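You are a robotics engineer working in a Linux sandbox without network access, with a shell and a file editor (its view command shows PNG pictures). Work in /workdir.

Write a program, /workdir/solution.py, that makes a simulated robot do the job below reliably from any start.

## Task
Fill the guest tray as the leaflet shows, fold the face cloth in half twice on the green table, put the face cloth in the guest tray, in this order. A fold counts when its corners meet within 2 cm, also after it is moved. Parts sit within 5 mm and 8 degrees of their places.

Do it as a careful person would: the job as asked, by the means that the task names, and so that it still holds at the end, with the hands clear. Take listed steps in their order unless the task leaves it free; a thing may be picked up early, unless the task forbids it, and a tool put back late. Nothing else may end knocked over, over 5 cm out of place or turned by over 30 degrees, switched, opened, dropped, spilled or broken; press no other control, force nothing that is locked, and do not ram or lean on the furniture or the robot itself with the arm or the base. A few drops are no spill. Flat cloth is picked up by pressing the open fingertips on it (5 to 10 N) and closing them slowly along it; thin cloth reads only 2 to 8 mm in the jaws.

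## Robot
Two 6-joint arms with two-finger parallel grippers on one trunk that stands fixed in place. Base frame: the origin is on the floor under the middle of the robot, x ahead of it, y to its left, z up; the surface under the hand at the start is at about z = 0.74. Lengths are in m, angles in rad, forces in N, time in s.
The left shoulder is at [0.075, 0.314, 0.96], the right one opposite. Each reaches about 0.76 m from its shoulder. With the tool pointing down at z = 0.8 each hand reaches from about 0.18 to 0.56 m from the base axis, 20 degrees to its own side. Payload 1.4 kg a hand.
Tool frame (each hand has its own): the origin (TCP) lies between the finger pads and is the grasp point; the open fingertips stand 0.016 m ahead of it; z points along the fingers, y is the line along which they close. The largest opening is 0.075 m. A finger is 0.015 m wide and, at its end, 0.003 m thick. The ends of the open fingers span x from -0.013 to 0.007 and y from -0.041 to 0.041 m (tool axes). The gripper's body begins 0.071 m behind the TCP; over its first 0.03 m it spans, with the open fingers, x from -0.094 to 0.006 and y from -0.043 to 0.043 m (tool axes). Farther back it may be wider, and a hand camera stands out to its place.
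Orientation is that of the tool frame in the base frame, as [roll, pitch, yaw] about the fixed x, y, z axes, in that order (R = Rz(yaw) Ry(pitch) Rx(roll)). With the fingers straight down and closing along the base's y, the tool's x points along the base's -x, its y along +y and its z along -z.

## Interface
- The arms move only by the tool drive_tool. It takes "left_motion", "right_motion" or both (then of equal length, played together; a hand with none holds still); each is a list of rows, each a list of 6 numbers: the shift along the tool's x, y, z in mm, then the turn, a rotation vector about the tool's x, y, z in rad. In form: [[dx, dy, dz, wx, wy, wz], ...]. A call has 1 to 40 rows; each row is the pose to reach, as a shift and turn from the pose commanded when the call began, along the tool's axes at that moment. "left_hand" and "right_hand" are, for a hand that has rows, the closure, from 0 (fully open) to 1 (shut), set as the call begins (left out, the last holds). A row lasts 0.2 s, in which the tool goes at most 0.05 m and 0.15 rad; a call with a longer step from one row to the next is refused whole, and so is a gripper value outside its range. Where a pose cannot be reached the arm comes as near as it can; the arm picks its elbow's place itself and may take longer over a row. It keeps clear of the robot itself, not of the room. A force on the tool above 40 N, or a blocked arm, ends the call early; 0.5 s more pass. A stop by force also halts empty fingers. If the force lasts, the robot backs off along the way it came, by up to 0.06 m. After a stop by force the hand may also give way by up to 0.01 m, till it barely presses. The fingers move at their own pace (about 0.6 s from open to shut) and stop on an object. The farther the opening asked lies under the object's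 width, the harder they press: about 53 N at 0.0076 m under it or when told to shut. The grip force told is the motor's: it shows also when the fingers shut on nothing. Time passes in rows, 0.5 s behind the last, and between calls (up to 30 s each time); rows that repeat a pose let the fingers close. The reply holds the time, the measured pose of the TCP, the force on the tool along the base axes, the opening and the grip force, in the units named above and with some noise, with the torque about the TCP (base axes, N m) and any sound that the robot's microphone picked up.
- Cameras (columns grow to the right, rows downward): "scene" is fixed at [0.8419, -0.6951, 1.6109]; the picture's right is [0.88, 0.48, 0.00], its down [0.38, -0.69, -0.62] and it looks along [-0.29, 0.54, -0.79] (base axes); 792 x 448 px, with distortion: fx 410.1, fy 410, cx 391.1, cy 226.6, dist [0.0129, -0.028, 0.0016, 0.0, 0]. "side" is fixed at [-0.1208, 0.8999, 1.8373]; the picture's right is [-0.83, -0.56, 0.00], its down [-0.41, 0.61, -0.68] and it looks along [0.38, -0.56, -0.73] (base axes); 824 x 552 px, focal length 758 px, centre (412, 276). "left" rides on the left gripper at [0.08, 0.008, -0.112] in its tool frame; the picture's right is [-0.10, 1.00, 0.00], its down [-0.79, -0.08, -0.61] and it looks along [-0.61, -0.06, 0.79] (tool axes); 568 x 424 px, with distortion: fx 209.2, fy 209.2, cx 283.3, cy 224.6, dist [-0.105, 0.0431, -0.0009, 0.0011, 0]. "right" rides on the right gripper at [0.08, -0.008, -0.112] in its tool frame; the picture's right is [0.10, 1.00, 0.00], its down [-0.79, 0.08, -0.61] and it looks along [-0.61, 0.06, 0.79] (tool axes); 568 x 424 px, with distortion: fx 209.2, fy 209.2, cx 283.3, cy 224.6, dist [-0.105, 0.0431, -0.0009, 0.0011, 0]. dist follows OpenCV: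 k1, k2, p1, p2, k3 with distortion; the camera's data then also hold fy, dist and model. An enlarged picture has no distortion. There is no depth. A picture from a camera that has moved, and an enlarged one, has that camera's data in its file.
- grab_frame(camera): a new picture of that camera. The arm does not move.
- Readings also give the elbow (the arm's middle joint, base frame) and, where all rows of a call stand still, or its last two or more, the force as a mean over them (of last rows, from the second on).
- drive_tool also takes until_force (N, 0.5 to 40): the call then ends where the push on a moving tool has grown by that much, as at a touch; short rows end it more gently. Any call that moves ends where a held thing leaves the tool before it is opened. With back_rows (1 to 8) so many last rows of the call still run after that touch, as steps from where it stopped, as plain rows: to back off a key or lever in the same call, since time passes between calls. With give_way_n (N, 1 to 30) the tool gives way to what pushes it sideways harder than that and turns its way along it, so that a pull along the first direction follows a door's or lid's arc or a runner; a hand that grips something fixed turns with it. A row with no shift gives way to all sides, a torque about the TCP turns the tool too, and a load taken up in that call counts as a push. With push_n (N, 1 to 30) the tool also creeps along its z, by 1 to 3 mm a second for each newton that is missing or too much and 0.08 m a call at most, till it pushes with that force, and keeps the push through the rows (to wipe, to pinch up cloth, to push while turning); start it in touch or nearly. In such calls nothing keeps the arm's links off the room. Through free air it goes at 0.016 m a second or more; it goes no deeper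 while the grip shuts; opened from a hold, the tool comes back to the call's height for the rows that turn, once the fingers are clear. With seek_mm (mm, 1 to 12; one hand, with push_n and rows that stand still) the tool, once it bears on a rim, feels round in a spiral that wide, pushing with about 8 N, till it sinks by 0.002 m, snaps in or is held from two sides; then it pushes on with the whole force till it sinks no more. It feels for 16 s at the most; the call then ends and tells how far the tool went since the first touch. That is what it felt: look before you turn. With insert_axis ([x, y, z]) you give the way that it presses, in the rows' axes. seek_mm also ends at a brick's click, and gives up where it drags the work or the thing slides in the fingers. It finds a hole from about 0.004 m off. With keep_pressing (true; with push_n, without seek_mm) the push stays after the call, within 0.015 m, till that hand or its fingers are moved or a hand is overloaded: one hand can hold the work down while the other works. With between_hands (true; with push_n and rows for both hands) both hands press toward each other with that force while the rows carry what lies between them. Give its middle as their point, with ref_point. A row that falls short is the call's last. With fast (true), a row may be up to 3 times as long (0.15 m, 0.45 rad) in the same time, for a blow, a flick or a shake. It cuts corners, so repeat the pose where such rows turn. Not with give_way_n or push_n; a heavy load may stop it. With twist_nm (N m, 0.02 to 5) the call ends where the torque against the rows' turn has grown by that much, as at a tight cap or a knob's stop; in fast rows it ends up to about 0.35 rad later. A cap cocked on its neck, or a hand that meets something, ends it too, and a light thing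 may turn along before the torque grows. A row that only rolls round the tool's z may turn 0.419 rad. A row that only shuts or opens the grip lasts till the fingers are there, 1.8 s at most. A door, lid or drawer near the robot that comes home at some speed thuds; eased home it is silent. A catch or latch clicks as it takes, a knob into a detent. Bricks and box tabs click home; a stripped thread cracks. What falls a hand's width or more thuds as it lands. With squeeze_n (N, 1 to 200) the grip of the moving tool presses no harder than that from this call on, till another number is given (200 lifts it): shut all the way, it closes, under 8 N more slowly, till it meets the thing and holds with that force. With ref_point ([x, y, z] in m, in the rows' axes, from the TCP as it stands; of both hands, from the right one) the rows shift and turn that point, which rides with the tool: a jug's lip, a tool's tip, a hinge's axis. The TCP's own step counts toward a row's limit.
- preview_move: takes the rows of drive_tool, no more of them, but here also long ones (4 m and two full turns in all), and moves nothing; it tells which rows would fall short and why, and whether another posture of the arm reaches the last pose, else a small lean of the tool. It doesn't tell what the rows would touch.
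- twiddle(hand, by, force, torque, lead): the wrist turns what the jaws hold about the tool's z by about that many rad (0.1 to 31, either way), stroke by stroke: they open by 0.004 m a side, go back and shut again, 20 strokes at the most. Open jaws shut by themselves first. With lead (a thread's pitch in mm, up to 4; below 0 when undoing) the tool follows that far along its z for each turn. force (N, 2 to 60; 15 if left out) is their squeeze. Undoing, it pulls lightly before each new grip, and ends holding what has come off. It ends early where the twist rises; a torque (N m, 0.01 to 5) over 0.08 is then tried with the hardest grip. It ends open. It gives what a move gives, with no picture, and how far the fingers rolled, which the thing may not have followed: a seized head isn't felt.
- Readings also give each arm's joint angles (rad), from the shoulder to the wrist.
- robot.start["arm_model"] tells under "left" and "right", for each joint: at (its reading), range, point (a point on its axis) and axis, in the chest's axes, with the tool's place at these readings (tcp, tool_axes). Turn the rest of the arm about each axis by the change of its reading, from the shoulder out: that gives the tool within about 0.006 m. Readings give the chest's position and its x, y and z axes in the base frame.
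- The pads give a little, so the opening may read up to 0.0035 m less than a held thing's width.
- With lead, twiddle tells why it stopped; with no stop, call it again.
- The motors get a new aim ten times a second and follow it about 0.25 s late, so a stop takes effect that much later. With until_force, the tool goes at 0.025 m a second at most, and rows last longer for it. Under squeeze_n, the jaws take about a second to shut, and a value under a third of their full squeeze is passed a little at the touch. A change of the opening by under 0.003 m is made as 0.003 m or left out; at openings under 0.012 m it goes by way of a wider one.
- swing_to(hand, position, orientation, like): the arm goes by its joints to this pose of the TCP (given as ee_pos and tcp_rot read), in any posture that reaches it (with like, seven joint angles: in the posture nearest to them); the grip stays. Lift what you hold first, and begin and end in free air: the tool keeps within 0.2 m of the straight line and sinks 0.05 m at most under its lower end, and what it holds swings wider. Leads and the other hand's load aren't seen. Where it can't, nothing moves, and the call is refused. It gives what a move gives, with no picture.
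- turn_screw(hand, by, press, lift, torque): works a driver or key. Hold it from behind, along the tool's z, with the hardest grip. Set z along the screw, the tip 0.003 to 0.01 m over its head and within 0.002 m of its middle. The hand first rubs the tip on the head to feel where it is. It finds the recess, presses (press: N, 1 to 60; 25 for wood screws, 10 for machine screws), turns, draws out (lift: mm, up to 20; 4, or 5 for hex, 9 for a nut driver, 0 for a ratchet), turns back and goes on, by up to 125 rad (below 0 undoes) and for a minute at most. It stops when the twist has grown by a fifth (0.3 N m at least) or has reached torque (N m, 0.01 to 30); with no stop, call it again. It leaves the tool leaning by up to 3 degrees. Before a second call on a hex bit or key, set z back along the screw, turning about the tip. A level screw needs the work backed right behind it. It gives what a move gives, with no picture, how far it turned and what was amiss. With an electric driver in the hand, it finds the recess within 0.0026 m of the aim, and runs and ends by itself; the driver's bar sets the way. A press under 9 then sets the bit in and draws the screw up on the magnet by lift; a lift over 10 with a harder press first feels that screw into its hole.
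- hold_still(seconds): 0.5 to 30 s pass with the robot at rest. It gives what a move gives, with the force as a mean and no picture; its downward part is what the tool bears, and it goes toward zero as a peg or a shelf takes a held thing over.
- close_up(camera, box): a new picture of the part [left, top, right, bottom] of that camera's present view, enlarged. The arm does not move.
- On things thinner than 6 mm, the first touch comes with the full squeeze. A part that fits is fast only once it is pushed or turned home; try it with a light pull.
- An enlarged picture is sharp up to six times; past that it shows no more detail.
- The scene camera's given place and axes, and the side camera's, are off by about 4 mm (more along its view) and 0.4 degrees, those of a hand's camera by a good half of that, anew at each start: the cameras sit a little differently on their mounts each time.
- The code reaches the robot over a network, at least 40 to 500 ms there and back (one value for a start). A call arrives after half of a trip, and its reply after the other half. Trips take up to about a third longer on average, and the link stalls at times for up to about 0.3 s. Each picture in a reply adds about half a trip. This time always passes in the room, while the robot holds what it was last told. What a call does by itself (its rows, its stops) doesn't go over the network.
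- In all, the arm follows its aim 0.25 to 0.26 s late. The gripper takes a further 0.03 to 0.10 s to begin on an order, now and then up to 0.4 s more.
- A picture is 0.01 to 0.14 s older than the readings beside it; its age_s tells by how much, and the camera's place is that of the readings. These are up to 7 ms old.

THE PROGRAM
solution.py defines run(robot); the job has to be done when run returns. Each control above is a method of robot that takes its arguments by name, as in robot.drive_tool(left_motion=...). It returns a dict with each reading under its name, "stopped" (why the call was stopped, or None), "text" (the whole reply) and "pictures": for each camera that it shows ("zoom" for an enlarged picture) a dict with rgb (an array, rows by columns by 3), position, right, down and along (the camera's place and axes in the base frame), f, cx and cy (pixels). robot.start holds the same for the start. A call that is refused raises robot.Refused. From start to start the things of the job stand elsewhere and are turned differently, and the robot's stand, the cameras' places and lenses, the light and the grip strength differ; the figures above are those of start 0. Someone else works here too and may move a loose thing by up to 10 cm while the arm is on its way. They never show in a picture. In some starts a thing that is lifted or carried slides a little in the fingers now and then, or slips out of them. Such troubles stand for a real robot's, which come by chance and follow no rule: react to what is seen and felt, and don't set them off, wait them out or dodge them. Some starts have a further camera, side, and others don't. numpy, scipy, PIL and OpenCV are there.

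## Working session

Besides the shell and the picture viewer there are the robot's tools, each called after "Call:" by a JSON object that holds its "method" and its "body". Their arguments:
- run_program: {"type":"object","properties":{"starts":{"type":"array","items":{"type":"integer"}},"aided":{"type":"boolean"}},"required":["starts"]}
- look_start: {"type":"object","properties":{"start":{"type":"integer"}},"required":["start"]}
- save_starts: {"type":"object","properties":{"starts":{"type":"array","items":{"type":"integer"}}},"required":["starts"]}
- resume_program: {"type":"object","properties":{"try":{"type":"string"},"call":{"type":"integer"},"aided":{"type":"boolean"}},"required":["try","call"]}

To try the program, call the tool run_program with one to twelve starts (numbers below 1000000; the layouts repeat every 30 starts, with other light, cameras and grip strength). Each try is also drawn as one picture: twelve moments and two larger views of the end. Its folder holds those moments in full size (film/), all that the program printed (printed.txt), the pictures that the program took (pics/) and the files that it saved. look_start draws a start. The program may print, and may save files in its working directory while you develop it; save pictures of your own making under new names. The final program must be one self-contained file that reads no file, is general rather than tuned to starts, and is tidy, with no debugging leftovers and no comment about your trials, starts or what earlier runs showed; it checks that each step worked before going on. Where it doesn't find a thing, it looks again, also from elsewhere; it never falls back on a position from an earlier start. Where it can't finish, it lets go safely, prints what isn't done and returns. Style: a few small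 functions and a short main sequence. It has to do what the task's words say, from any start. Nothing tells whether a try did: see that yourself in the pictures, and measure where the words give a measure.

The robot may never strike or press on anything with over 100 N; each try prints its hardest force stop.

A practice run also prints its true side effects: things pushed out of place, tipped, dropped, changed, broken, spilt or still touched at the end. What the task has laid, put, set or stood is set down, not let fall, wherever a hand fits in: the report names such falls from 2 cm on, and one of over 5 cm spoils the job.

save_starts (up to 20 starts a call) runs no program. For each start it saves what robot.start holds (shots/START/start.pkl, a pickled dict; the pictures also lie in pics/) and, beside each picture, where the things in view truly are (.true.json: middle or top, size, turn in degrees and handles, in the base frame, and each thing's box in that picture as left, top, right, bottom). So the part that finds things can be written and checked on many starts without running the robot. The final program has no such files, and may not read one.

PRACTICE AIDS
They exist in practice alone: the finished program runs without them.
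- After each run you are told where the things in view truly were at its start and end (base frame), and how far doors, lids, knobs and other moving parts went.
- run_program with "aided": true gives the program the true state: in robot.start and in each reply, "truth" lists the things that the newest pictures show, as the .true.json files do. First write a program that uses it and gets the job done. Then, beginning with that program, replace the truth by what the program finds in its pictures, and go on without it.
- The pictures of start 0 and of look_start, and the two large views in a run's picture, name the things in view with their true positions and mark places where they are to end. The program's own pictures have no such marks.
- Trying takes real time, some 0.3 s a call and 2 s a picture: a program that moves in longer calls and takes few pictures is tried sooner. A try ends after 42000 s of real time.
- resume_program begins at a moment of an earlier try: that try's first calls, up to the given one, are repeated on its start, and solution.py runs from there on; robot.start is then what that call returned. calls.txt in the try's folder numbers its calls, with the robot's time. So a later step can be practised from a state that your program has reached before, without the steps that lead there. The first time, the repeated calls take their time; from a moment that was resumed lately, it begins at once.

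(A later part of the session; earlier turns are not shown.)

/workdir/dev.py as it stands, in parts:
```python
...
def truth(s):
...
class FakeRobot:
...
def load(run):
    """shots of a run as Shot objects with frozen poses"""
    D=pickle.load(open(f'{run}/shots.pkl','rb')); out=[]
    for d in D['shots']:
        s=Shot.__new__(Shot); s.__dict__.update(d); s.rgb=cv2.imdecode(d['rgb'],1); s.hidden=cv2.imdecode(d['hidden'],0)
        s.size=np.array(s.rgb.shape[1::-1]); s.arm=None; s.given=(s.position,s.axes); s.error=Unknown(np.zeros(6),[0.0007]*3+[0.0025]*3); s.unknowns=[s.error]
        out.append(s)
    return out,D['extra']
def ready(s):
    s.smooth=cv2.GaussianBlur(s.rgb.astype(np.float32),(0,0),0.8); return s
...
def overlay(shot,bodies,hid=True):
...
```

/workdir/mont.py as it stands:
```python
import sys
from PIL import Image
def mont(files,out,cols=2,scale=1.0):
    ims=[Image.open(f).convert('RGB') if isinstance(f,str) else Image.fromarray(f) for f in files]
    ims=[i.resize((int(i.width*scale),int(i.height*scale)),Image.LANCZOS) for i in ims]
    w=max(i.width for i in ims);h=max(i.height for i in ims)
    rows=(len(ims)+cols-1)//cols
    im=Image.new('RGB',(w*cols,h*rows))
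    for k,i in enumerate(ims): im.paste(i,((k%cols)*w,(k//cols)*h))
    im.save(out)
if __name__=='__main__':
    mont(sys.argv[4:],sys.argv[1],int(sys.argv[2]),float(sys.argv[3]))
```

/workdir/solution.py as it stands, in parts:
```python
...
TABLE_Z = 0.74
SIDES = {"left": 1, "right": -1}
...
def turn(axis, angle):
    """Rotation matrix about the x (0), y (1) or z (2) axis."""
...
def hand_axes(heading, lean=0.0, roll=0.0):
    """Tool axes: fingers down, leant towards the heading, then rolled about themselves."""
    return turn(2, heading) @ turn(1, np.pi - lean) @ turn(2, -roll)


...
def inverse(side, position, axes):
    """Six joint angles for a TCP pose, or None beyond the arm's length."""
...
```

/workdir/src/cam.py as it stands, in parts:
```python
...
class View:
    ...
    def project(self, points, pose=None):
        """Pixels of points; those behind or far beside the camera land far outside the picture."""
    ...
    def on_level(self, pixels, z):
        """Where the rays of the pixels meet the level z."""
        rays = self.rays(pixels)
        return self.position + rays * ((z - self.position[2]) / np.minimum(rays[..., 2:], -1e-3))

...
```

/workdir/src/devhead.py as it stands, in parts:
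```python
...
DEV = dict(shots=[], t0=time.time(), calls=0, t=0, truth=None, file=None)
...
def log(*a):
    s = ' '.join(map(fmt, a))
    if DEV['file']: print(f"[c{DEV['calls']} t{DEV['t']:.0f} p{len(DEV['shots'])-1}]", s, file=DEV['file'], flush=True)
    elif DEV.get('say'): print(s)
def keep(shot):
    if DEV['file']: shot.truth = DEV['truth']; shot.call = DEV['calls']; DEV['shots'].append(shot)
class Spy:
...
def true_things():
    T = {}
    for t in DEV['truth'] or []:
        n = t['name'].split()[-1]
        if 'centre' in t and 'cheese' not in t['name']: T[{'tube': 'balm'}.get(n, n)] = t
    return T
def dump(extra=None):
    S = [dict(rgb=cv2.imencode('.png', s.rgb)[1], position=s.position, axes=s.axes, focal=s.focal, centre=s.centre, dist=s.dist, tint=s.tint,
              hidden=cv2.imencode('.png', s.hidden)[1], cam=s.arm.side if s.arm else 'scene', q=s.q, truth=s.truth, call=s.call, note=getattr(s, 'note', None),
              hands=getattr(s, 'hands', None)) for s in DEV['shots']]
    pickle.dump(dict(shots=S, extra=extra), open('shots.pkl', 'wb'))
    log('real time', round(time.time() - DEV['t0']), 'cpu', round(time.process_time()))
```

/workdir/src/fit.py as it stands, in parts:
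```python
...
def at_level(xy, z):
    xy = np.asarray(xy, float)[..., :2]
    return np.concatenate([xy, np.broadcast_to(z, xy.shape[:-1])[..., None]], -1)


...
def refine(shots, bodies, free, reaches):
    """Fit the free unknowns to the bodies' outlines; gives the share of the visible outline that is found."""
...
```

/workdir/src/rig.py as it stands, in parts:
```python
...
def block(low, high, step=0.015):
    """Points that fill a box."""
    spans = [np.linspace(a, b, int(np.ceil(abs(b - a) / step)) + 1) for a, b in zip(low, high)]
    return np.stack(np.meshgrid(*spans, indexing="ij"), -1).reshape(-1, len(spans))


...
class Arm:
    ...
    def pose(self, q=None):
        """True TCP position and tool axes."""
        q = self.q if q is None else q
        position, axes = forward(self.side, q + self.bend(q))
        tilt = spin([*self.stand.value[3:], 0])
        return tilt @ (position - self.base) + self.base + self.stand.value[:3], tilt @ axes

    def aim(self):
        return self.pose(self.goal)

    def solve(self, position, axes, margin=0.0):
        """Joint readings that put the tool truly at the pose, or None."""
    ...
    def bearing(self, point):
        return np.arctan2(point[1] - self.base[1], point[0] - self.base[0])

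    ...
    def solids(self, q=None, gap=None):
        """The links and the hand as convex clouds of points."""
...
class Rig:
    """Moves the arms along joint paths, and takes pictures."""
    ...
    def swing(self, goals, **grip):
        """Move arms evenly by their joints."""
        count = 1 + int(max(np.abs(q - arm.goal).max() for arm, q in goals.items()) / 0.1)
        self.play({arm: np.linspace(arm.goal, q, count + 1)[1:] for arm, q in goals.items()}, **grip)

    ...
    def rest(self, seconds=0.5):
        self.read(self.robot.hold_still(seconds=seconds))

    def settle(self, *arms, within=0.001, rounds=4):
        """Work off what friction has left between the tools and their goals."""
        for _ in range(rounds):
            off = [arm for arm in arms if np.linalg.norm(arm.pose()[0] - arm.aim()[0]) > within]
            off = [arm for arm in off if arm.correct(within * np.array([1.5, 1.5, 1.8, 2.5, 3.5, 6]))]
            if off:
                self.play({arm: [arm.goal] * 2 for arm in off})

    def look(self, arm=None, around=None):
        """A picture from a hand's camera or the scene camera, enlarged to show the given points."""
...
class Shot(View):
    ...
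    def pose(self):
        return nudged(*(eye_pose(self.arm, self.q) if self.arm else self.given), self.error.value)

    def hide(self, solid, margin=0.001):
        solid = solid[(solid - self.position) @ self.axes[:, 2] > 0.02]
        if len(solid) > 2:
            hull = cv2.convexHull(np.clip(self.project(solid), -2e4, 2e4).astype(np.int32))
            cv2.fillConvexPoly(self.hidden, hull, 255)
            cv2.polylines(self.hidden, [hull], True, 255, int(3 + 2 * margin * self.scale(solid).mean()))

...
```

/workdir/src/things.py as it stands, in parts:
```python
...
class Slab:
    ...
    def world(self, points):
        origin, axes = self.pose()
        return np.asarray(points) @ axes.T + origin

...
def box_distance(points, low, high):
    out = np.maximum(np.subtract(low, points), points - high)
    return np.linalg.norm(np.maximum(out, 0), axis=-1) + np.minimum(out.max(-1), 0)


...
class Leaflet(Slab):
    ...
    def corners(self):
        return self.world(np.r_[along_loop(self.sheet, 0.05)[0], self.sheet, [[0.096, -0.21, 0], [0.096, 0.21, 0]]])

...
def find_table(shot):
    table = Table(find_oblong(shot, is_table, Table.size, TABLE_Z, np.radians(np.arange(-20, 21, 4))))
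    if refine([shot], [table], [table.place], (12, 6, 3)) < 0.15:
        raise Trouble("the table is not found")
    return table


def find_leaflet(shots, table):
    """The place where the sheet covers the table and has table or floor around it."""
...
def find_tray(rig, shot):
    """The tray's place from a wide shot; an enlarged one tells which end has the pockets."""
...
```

View /workdir/v/a.png

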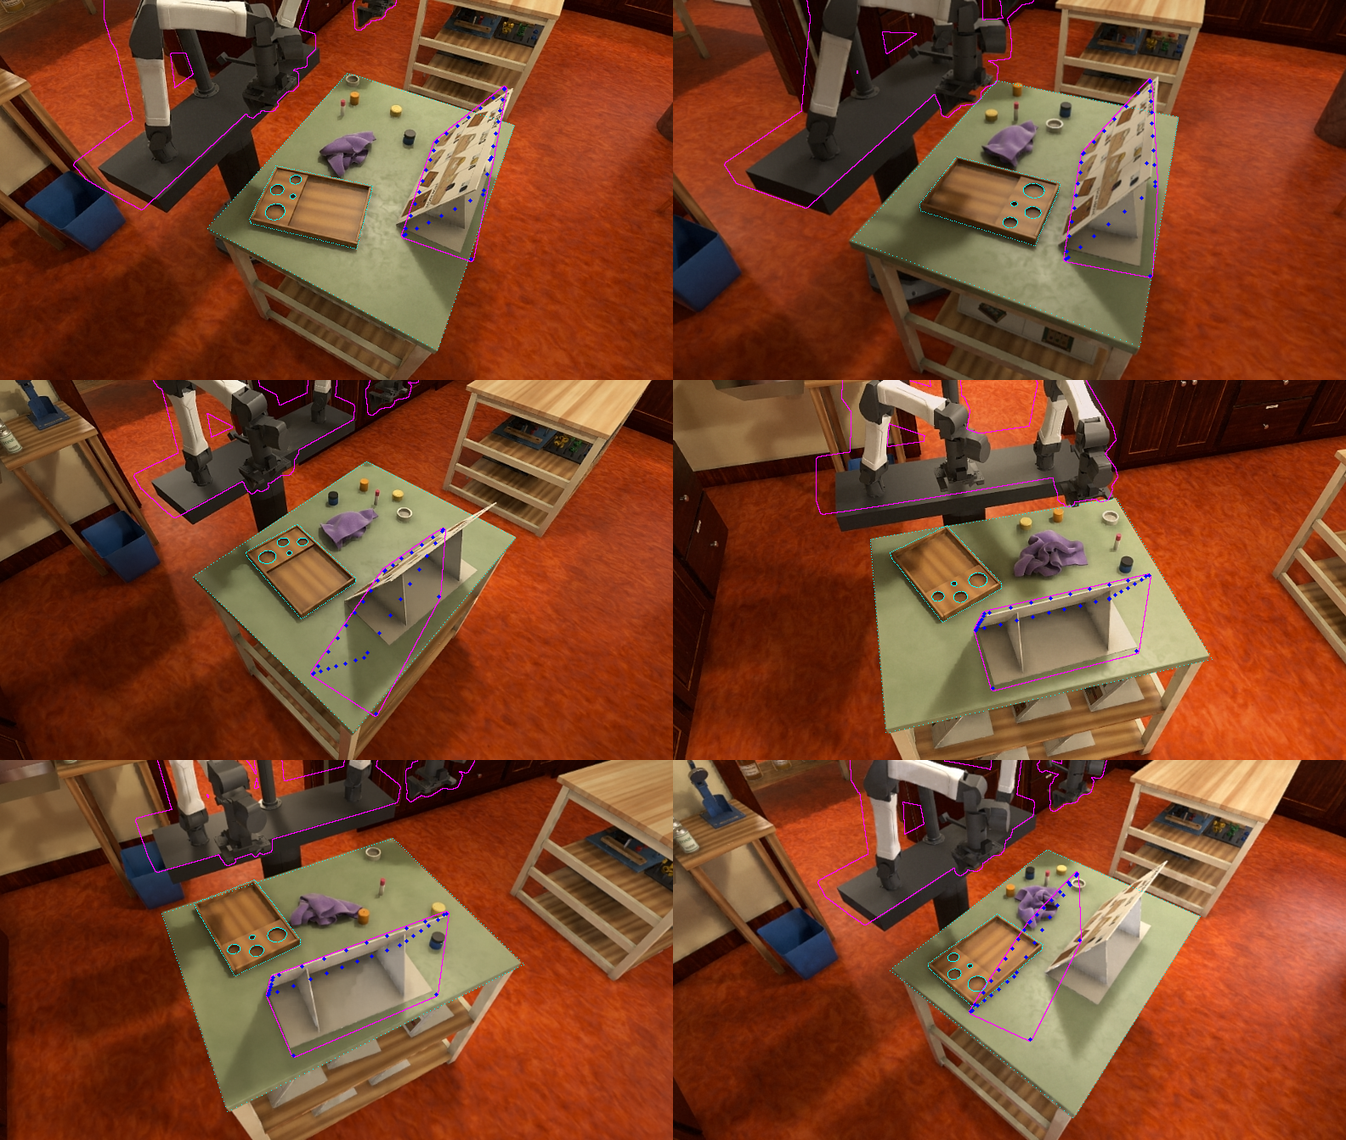

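```bash
cd /workdir; sed -i 's/TRUNK = .*/TRUNK = [block((-0.08, -0.42, 0.81), (0.13, 0.42, 0.88), 0.08), rod((0, 0, 0.88), (0, 0, 1.7), 0.04)]/' src/rig.py
cat > src/survey.py <<'E'


# ---------------------------------------------------- survey and calibration

# Inward bearing, distance and height of the TCP; inward heading, lean and inward roll of the tool.
LOOKOUTS = [(0.35, 0.24, 1.02, 0, 0.1, 0), (0.1, 0.33, 0.97, 0, 0, 1.2), (0.0, 0.4, 0.92, 0, 0.1, 0.2),
            (0.3, 0.3, 0.92, 1.3, 0.35, -1.0), (0.5, 0.26, 0.9, 0, -0.35, 0), (0.9, 0.36, 0.97, 0, 0.05, -1.3),
            (0.9, 0.47, 0.92, -1.0, 0.35, 0.6), (0.5, 0.42, 1.05, 0, 0.55, 0)]


def lookout(arm, bearing, distance, height, heading, lean, roll):
    inward = -SIDES[arm.side]
    position = at_level(arm.base + distance * turn(2, inward * bearing)[:, 0], height)
    return inverse(arm.side, position, hand_axes(inward * (bearing + heading), lean, inward * roll))


def parking_posture(rig, arm):
    """A folded posture that keeps out of the scene camera's view of the table."""
    lens = rig.lenses["scene"]
    costs = []
    postures = [np.array([swivel, -0.5, 1.9, 1.2, np.pi / 2, 0]) for swivel in (-0.3, -0.7, -1.1, -1.5)]
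    for q in postures:
        shadow = lens.on_level(lens.project(np.concatenate(arm.solids(q))), TABLE_Z)
        costs.append(np.mean(box_distance(shadow[:, :2], (0.17, -0.55), (0.9, 0.55)) < 0) - 0.01 * q[0])
    return postures[np.argmin(costs)]


def calibrate(rig, shots, table, tray, reaches):
    """Fit the arms, the cameras, the table and the tray to all the shots together."""
    free = [table.place, tray.place] + [u for shot in shots for u in shot.unknowns]
    return refine(shots, [table, tray], free, reaches)


def survey(rig):
    """Find the table, the tray and the leaflet, and calibrate the arms on them."""
    for arm in rig.arms:
        arm.parked = parking_posture(rig, arm)
    rig.swing({arm: arm.parked for arm in rig.arms})
    wide = rig.look()
    table = find_table(wide)
    tray, close = find_tray(rig, wide)
    shots = [wide, close]
    for arm in rig.arms:
        for place in LOOKOUTS:
            rig.swing({arm: lookout(arm, *place)})
            rig.rest()
            shots.append(rig.look(arm))
        rig.swing({arm: arm.parked})
    for arm in rig.arms:
        own = [shot for shot in shots if shot.arm is arm]
        log("coarse", refine(own, [table, tray], [arm.offsets, arm.stand], (48, 32, 16)))
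    log("calibration", calibrate(rig, shots, table, tray, (12, 6, 3, 3)))
    leaflet = find_leaflet([shot for shot in shots if shot.arm and shot.position[2] > 1.07], table)
    for shot in shots:
        shot.hide(leaflet.corners(), 0.005)
    log("calibration", calibrate(rig, shots, table, tray, (3,)))
    return table, tray, leaflet, shots
E
cat > exp/e4.py <<'E'
def run(robot):
    rig=Rig(Spy(robot))
    try:
        T=true_things()
        table,tray,leaflet,shots=survey(rig)
        log(table.place.value,tray.place.value,leaflet.place.value,T['tray']['centre'],np.radians(T['tray']['yaw']))
        log(rig.scene_error.value)
        for arm in rig.arms: log(arm.offsets.value,arm.stand.value,arm.mount.value)
        rig.look(None,table.world(block((-.35,-.1,0),(.25,.45,.07),1))).note='half'
        T.update(true_things())
        arm=rig.left
        for n in ('dish','soap','pot','candle','balm'):
            if n in T: rig.look(None,T[n]['centre']+block([-.04]*3,[.04]*3,1)).note=n
        for n in ('dish','soap','pot','candle','balm'):
            if n not in T: continue
            c=np.array(T[n]['centre']); out=turn(2,arm.bearing(c))[:,0]
            for lean in np.arange(0,1.2,.1):
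                R=hand_axes(arm.bearing(c),lean); q=arm.solve(c+[0,0,.1]-out*.06*np.sin(lean),R)
                if q is not None: break
            rig.swing({arm:q}); rig.rest(); e0=arm.pose()[0]-arm.aim()[0]; k=DEV['calls']; rig.settle(arm); log('miss',e0*1000,(arm.pose()[0]-arm.aim()[0])*1000,DEV['calls']-k)
            rig.look(arm,c+block([-.04]*3,[.04]*3,1)).note=n
    finally:
        dump(dict(table=table.place.value,tray=tray.place.value,leaflet=leaflet.place.value))
E
echo kin cam rig fit things survey > src/ORDER
cat > mk.sh <<'E'
#!/bin/bash
# mk.sh exp/file.py : dev build
cd /workdir; (for f in $(cat src/ORDER); do cat src/$f.py; done; cat src/devhead.py; cat "$@") > solution.py; python3 -m py_compile solution.py; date
E
chmod +x mk.sh; ./mk.sh exp/e4.py
```

```text
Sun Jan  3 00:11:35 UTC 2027
```

Call:
{"method": "run_program", "body": {"starts": [0,3,4,9,11,14,18,20], "aided": true}}

```text
start 0: the program ran to its end; ended at 114 s after 95 calls; force stops 0; side effects: none; picture: runs/009_start0/film.png
truly, at the start (base frame, m): guest tray middle [0.494, -0.181, 0.753], turned 104.0 degrees; round soap dish middle [0.315, 0.438, 0.751], turned 122.0 degrees; round honey soap middle [0.547, 0.342, 0.754], turned -68.0 degrees; hand salve pot middle [0.645, 0.225, 0.761], turned -125.0 degrees; votive candle middle [0.38, 0.326, 0.765], turned -129.0 degrees; lip balm tube middle [0.373, 0.241, 0.773], turned -109.0 degrees; face cloth middle [0.483, 0.064, 0.763], its own corners [[0.505, 0.058, 0.743], [0.509, -0.043, 0.747], [0.458, 0.081, 0.798], [0.541, 0.178, 0.743]], 24% lying open; green table top [0.61, 0.05, 0.74], turned -90.0 degrees; guest tray top [0.545, -0.169, 0.746], turned 104.0 degrees
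truly, at the end (base frame, m): guest tray middle [0.494, -0.181, 0.753], turned 104.0 degrees; round soap dish middle [0.315, 0.438, 0.751], turned 122.0 degrees; round honey soap middle [0.547, 0.342, 0.754], turned -68.0 degrees; hand salve pot middle [0.645, 0.225, 0.761], turned -125.0 degrees; votive candle middle [0.38, 0.326, 0.765], turned -129.0 degrees; lip balm tube middle [0.373, 0.241, 0.773], turned -109.0 degrees; face cloth middle [0.483, 0.064, 0.763], its own corners [[0.505, 0.058, 0.743], [0.509, -0.043, 0.747], [0.458, 0.081, 0.798], [0.541, 0.178, 0.743]], 24% lying open; green table top [0.61, 0.05, 0.74], turned -90.0 degrees; guest tray top [0.545, -0.169, 0.746], turned 104.0 degrees

start 3: the program ran to its end; ended at 107 s after 92 calls; force stops 0; side effects: none; picture: runs/009_start3/film.png
truly, at the start (base frame, m): guest tray middle [0.475, -0.27, 0.753], turned 176.0 degrees; round soap dish middle [0.513, 0.249, 0.751], turned -104.0 degrees; round honey soap middle [0.409, 0.286, 0.754], turned -87.0 degrees; hand salve pot middle [0.323, 0.177, 0.761], turned -53.0 degrees; votive candle middle [0.33, 0.036, 0.765], turned 67.0 degrees; lip balm tube middle [0.404, 0.182, 0.773], turned -85.0 degrees; face cloth middle [0.453, 0.048, 0.758], its own corners [[0.495, 0.029, 0.743], [0.515, -0.065, 0.747], [0.402, 0.035, 0.743], [0.483, 0.17, 0.743]], 31% lying open; green table top [0.61, -0.05, 0.74], turned -90.0 degrees; guest tray top [0.478, -0.218, 0.746], turned 176.0 degrees
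truly, at the end (base frame, m): guest tray middle [0.475, -0.27, 0.753], turned 176.0 degrees; round soap dish middle [0.513, 0.249, 0.751], turned -104.0 degrees; round honey soap middle [0.409, 0.286, 0.754], turned -87.0 degrees; hand salve pot middle [0.323, 0.177, 0.761], turned -53.0 degrees; votive candle middle [0.33, 0.036, 0.765], turned 67.0 degrees; lip balm tube middle [0.404, 0.182, 0.773], turned -85.0 degrees; face cloth middle [0.453, 0.048, 0.758], its own corners [[0.495, 0.029, 0.743], [0.515, -0.065, 0.747], [0.402, 0.035, 0.743], [0.483, 0.17, 0.743]], 31% lying open; green table top [0.61, -0.05, 0.74], turned -90.0 degrees; guest tray top [0.478, -0.218, 0.746], turned 176.0 degrees; guest tray leaflet middle [0.748, 0.015, 0.873], turned -88.0 degrees

start 4: the program ran to its end; ended at 124 s after 96 calls; force stops 0; side effects: none; picture: runs/009_start4/film.png
truly, at the start (base frame, m): guest tray middle [0.476, -0.182, 0.753], turned -89.0 degrees; round soap dish middle [0.53, 0.209, 0.751], turned 19.0 degrees; round honey soap middle [0.311, 0.183, 0.754], turned -62.0 degrees; hand salve pot middle [0.539, 0.307, 0.761], turned 49.0 degrees; votive candle middle [0.332, 0.373, 0.765], turned 96.0 degrees; lip balm tube middle [0.391, 0.212, 0.773], turned -106.0 degrees; face cloth middle [0.439, 0.059, 0.761], its own corners [[0.457, 0.05, 0.743], [0.485, -0.04, 0.751], [0.476, -0.039, 0.771], [0.479, 0.194, 0.743]], 26% lying open; green table top [0.56, 0.0, 0.74], turned -90.0 degrees; guest tray top [0.424, -0.183, 0.746], turned -89.0 degrees
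truly, at the end (base frame, m): guest tray middle [0.476, -0.182, 0.753], turned -89.0 degrees; round soap dish middle [0.53, 0.209, 0.751], turned 19.0 degrees; round honey soap middle [0.311, 0.183, 0.754], turned -62.0 degrees; hand salve pot middle [0.539, 0.307, 0.761], turned 49.0 degrees; votive candle middle [0.332, 0.373, 0.765], turned 96.0 degrees; lip balm tube middle [0.391, 0.212, 0.773], turned -106.0 degrees; face cloth middle [0.439, 0.059, 0.761], its own corners [[0.457, 0.05, 0.743], [0.485, -0.04, 0.751], [0.476, -0.039, 0.771], [0.479, 0.194, 0.743]], 26% lying open; green table top [0.56, 0.0, 0.74], turned -90.0 degrees; guest tray top [0.424, -0.183, 0.746], turned -89.0 degrees

start 9: the program ran to its end; ended at 120 s after 92 calls; force stops 0; side effects: none; picture: runs/009_start9/film.png
truly, at the start (base frame, m): guest tray middle [0.431, -0.243, 0.753], turned 40.0 degrees; round soap dish middle [0.551, 0.252, 0.751], turned 174.0 degrees; round honey soap middle [0.528, 0.135, 0.754], turned 46.0 degrees; hand salve pot middle [0.621, 0.37, 0.761], turned -19.0 degrees; votive candle middle [0.476, 0.332, 0.765], turned -98.0 degrees; lip balm tube middle [0.415, 0.324, 0.773], turned -60.0 degrees; face cloth middle [0.439, 0.059, 0.761], its own corners [[0.457, 0.05, 0.743], [0.485, -0.04, 0.751], [0.476, -0.039, 0.771], [0.479, 0.194, 0.743]], 26% lying open; green table top [0.56, 0.0, 0.74], turned -90.0 degrees; guest tray top [0.465, -0.282, 0.746], turned 40.0 degrees
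truly, at the end (base frame, m): guest tray middle [0.431, -0.243, 0.753], turned 40.0 degrees; round soap dish middle [0.551, 0.252, 0.751], turned 174.0 degrees; round honey soap middle [0.528, 0.135, 0.754], turned 46.0 degrees; hand salve pot middle [0.621, 0.37, 0.761], turned -19.0 degrees; votive candle middle [0.476, 0.332, 0.765], turned -98.0 degrees; lip balm tube middle [0.415, 0.324, 0.773], turned -60.0 degrees; face cloth middle [0.439, 0.059, 0.761], its own corners [[0.457, 0.05, 0.743], [0.485, -0.04, 0.751], [0.476, -0.039, 0.771], [0.479, 0.194, 0.743]], 26% lying open; green table top [0.56, 0.0, 0.74], turned -90.0 degrees; guest tray top [0.465, -0.282, 0.746], turned 40.0 degrees

start 11: the program crashed; ended at 111 s after 84 calls; force stops 0; side effects: none; picture: runs/009_start11/film.png
truly, at the start (base frame, m): guest tray middle [0.379, -0.123, 0.753], turned -67.0 degrees; round soap dish middle [0.275, 0.483, 0.751], turned 76.0 degrees; round honey soap middle [0.233, 0.185, 0.754], turned -177.0 degrees; hand salve pot middle [0.502, 0.446, 0.761], turned -45.0 degrees; votive candle middle [0.226, 0.304, 0.765], turned 52.0 degrees; lip balm tube middle [0.41, 0.451, 0.773], turned -99.0 degrees; face cloth middle [0.394, 0.211, 0.757], its own corners [[0.438, 0.189, 0.743], [0.455, 0.091, 0.749], [0.338, 0.241, 0.743], [0.457, 0.335, 0.743]], 36% lying open; green table top [0.51, 0.1, 0.74], turned -90.0 degrees; guest tray top [0.331, -0.143, 0.746], turned -67.0 degrees; guest tray leaflet middle [0.701, 0.149, 0.873], turned -87.0 degrees
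truly, at the end (base frame, m): guest tray middle [0.379, -0.123, 0.753], turned -67.0 degrees; round soap dish middle [0.275, 0.483, 0.751], turned 76.0 degrees; round honey soap middle [0.233, 0.185, 0.754], turned -177.0 degrees; hand salve pot middle [0.502, 0.446, 0.761], turned -45.0 degrees; votive candle middle [0.226, 0.304, 0.765], turned 52.0 degrees; lip balm tube middle [0.41, 0.451, 0.773], turned -99.0 degrees; face cloth middle [0.394, 0.211, 0.757], its own corners [[0.438, 0.189, 0.743], [0.455, 0.091, 0.749], [0.338, 0.241, 0.743], [0.457, 0.335, 0.743]], 36% lying open; green table top [0.51, 0.1, 0.74], turned -90.0 degrees; guest tray top [0.331, -0.143, 0.746], turned -67.0 degrees
Traceback (most recent call last):
  File "solution.py", line 821, in run
    rig.swing({arm:q}); rig.rest(); e0=arm.pose()[0]-arm.aim()[0]; k=DEV['calls']; rig.settle(arm); log('miss',e0*1000,(arm.pose()[0]-arm.aim()[0])*1000,DEV['calls']-k)
                                                                                   ~~~~~~~~~~^^^^^
  File "solution.py", line 363, in settle
    self.play({arm: [arm.goal] * 2 for arm in off})
    ~~~~~~~~~^^^^^^^^^^^^^^^^^^^^^^^^^^^^^^^^^^^^^^
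  File "solution.py", line 336, in play
    raise Trouble("the move was cut short")
<run_path>.Trouble: the move was cut short

start 14: the program ran to its end; ended at 123 s after 94 calls; force stops 0; side effects: none; picture: runs/009_start14/film.png
truly, at the start (base frame, m): guest tray middle [0.444, -0.382, 0.753], turned -104.0 degrees; round soap dish middle [0.488, 0.151, 0.751], turned 1.0 degrees; round honey soap middle [0.492, 0.006, 0.754], turned -164.0 degrees; hand salve pot middle [0.254, 0.173, 0.761], turned 55.0 degrees; votive candle middle [0.377, 0.129, 0.765], turned -110.0 degrees; lip balm tube middle [0.399, 0.259, 0.773], turned -92.0 degrees; face cloth middle [0.361, -0.071, 0.764], its own corners [[0.382, -0.07, 0.743], [0.43, -0.149, 0.747], [0.426, -0.165, 0.752], [0.346, 0.075, 0.749]], 24% lying open; green table top [0.51, -0.1, 0.74], turned -90.0 degrees; guest tray top [0.393, -0.37, 0.746], turned -104.0 degrees
truly, at the end (base frame, m): guest tray middle [0.444, -0.382, 0.753], turned -104.0 degrees; round soap dish middle [0.488, 0.151, 0.751], turned 1.0 degrees; round honey soap middle [0.492, 0.006, 0.754], turned -164.0 degrees; hand salve pot middle [0.254, 0.173, 0.761], turned 55.0 degrees; votive candle middle [0.377, 0.129, 0.765], turned -110.0 degrees; lip balm tube middle [0.399, 0.259, 0.773], turned -92.0 degrees; face cloth middle [0.361, -0.071, 0.764], its own corners [[0.382, -0.07, 0.743], [0.43, -0.149, 0.747], [0.426, -0.165, 0.752], [0.346, 0.075, 0.749]], 24% lying open; green table top [0.51, -0.1, 0.74], turned -90.0 degrees; guest tray top [0.393, -0.37, 0.746], turned -104.0 degrees

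start 18: the program ran to its end; ended at 124 s after 89 calls; force stops 0; side effects: none; picture: runs/009_start18/film.png
truly, at the start (base frame, m): guest tray middle [0.44, -0.262, 0.753], turned 81.0 degrees; round soap dish middle [0.316, 0.028, 0.751], turned -87.0 degrees; round honey soap middle [0.635, 0.315, 0.754], turned -66.0 degrees; hand salve pot middle [0.547, 0.244, 0.761], turned -178.0 degrees; votive candle middle [0.537, -0.075, 0.765], turned 43.0 degrees; lip balm tube middle [0.33, 0.22, 0.773], turned -108.0 degrees; face cloth middle [0.426, 0.032, 0.759], its own corners [[0.473, 0.024, 0.743], [0.5, -0.073, 0.745], [0.355, 0.078, 0.767], [0.467, 0.167, 0.743]], 34% lying open; green table top [0.56, -0.05, 0.74], turned -90.0 degrees; guest tray top [0.491, -0.271, 0.746], turned 81.0 degrees; guest tray leaflet middle [0.754, -0.055, 0.873], turned -87.0 degrees
truly, at the end (base frame, m): guest tray middle [0.44, -0.262, 0.753], turned 81.0 degrees; round soap dish middle [0.316, 0.028, 0.751], turned -87.0 degrees; round honey soap middle [0.635, 0.315, 0.754], turned -66.0 degrees; hand salve pot middle [0.547, 0.244, 0.761], turned -178.0 degrees; votive candle middle [0.537, -0.075, 0.765], turned 43.0 degrees; lip balm tube middle [0.33, 0.22, 0.773], turned -108.0 degrees; face cloth middle [0.426, 0.032, 0.759], its own corners [[0.473, 0.024, 0.743], [0.5, -0.073, 0.745], [0.355, 0.078, 0.767], [0.467, 0.167, 0.743]], 34% lying open; green table top [0.56, -0.05, 0.74], turned -90.0 degrees; guest tray top [0.491, -0.271, 0.746], turned 81.0 degrees

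start 20: the program ran to its end; ended at 109 s after 93 calls; force stops 0; side effects: none; picture: runs/009_start20/film.png
truly, at the start (base frame, m): guest tray middle [0.511, -0.137, 0.753], turned -175.0 degrees; round soap dish middle [0.398, 0.449, 0.751], turned 30.0 degrees; round honey soap middle [0.385, 0.308, 0.754], turned -178.0 degrees; hand salve pot middle [0.756, 0.228, 0.761], turned -180.0 degrees; votive candle middle [0.43, 0.121, 0.765], turned -13.0 degrees; lip balm tube middle [0.493, 0.439, 0.773], turned -103.0 degrees; face cloth middle [0.539, 0.159, 0.761], its own corners [[0.557, 0.15, 0.743], [0.585, 0.06, 0.751], [0.576, 0.061, 0.771], [0.579, 0.294, 0.743]], 26% lying open; green table top [0.66, 0.1, 0.74], turned -90.0 degrees; guest tray top [0.506, -0.086, 0.746], turned -175.0 degrees
truly, at the end (base frame, m): guest tray middle [0.511, -0.137, 0.753], turned -175.0 degrees; round soap dish middle [0.398, 0.449, 0.751], turned 30.0 degrees; round honey soap middle [0.385, 0.308, 0.754], turned -178.0 degrees; hand salve pot middle [0.756, 0.228, 0.761], turned -180.0 degrees; votive candle middle [0.43, 0.121, 0.765], turned -13.0 degrees; lip balm tube middle [0.493, 0.439, 0.773], turned -103.0 degrees; face cloth middle [0.539, 0.159, 0.761], its own corners [[0.557, 0.15, 0.743], [0.585, 0.06, 0.751], [0.576, 0.061, 0.771], [0.579, 0.294, 0.743]], 26% lying open; green table top [0.66, 0.1, 0.74], turned -90.0 degrees; guest tray top [0.506, -0.086, 0.746], turned -175.0 degrees
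```

```bash
cd /workdir; cat runs/009_start0/log.txt; for s in 3 4 9 11 14 18 20; do grep -v miss runs/009_start$s/log.txt | cut -d']' -f2- | sed -n '1,6p' | tr '\n' ' '; echo; done
```

```text
[c5 t4 p1] tray shares [0.9886, 0.5314]
[c55 t68 p17] coarse 0.7302
[c55 t68 p17] coarse 0.654
[c55 t68 p17] calibration 0.7927
[c55 t68 p17] calibration 0.8193
[c55 t68 p17] [0.6083, 0.0485, 0.0002] [0.4919, -0.1831, 1.8105] [0.8382, 0.0786, 0.0142] [0.494, -0.181, 0.753] 1.8151
[c55 t68 p17] [-0.0016, 0.001, -0.0048, -0.0045, -0.0027, -0.0026]
[c55 t68 p17] [-0.009, 0.0159, -0.0002, 0.0437, -0.0257, -0.0165] [0.0068, 0.0014, -0.0026, -0.0036, -0.0182] [0.0005, -0.0003, -0.003, -0.0028, 0.0001, 0.0001]
[c55 t68 p17] [0.0095, 0.0136, -0.0062, 0.0305, 0.0332, -0.0751] [0.0028, 0.0028, 0.0009, -0.0013, -0.0125] [-0.0009, -0.0021, -0.0047, -0.0025, -0.0002, -0.0004]
[c67 t84 p23] miss [-1.1185, -0.2469, -1.416] [-0.5499, -1.4816, -0.7311] 4
[c74 t92 p24] miss [1.2689, -3.5489, 3.248] [4.3465, 0.8394, 9.7147] 4
[c81 t99 p25] miss [0.8014, -3.0856, 3.3486] [-0.9712, -0.7048, -2.8928] 4
[c88 t108 p26] miss [1.8075, 0.7099, -1.7632] [1.1591, -0.153, -0.1335] 4
[c94 t113 p27] miss [0.2315, -4.9503, -0.2397] [0.6837, 0.1559, 0.5131] 3
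[c95 t113 p28] real time 106 cpu 9
 tray shares [0.2886, 0.7314]  coarse 0.7425  coarse 0.7833  calibration 0.8337  calibration 0.8678  [0.6112, -0.045, 0.0022] [0.476, -0.2656, 3.0761] [0.7512, 0.0151, 0.0163] [0.475, -0.27, 0.753] 3.0718 
 tray shares [0.3829, 0.7714]  coarse 0.6658  coarse 0.7028  calibration 0.7703  calibration 0.8015  [0.5594, 0.0008, 0.0005] [0.4753, -0.1815, 4.7306] [0.7694, -0.0492, 0.1264] [0.476, -0.182, 0.753] -1.5533 
 tray shares [0.9229, 0.46]  coarse 0.6279  coarse 0.6356  calibration 0.7861  calibration 0.8173  [0.5606, 0.0019, -0.002] [0.431, -0.2407, 0.7008] [0.7807, -0.038, -0.0719] [0.431, -0.243, 0.753] 0.6981 
 tray shares [0.3771, 0.8429]  coarse 0.6938  coarse 0.6737  calibration 0.7973  calibration 0.838  [0.5156, 0.0997, -0.0027] [0.3839, -0.1235, 5.1068] [0.7155, 0.1496, 0.0392] [0.379, -0.123, 0.753] -1.1694 
 tray shares [0.4914, 0.9571]  coarse 0.653  coarse 0.7812  calibration 0.7725  calibration 0.809  [0.5144, -0.1001, 0.0015] [0.4481, -0.3829, 4.4752] [0.7544, -0.1, -0.0125] [0.444, -0.382, 0.753] -1.8151 
 tray shares [0.7, 0.4571]  coarse 0.7808  coarse 0.7573  calibration 0.7919  calibration 0.829  [0.5619, -0.0501, -0.0004] [0.4413, -0.262, 1.4106] [0.762, -0.0602, 0.0417] [0.44, -0.262, 0.753] 1.4137 
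 tray shares [0.5343, 0.9657]  coarse 0.6086  coarse 0.7091  calibration 0.7813  calibration 0.8096  [0.6558, 0.102, 0.0012] [0.5065, -0.1359, 3.2289] [0.8558, -0.0381, 0.0151] [0.511, -0.137, 0.753] -3.0543 
```

```bash
cd /workdir && ls && cat mk.sh && cat src/ORDER && wc -l src/*.py exp/*.py
```

```text
__pycache__
cal.pkl
dev.py
exp
mk.sh
mont.py
pics
runs
shots
solution.py
src
start0
v
#!/bin/bash
# mk.sh exp/file.py : dev build
cd /workdir; (for f in $(cat src/ORDER); do cat src/$f.py; done; cat src/devhead.py; cat "$@") > solution.py; python3 -m py_compile solution.py; date
kin cam rig fit things survey
   53 src/cam.py
   36 src/devhead.py
   63 src/edge0.py
  139 src/fit.py
   77 src/kin.py
  312 src/rig.py
   57 src/survey.py
  127 src/things.py
   36 exp/base.py
   56 exp/cal1.py
   38 exp/cal2.py
   43 exp/cal3.py
   16 exp/e1.py
   21 exp/e2.py
    9 exp/e3.py
   23 exp/e4.py
 1106 total
```

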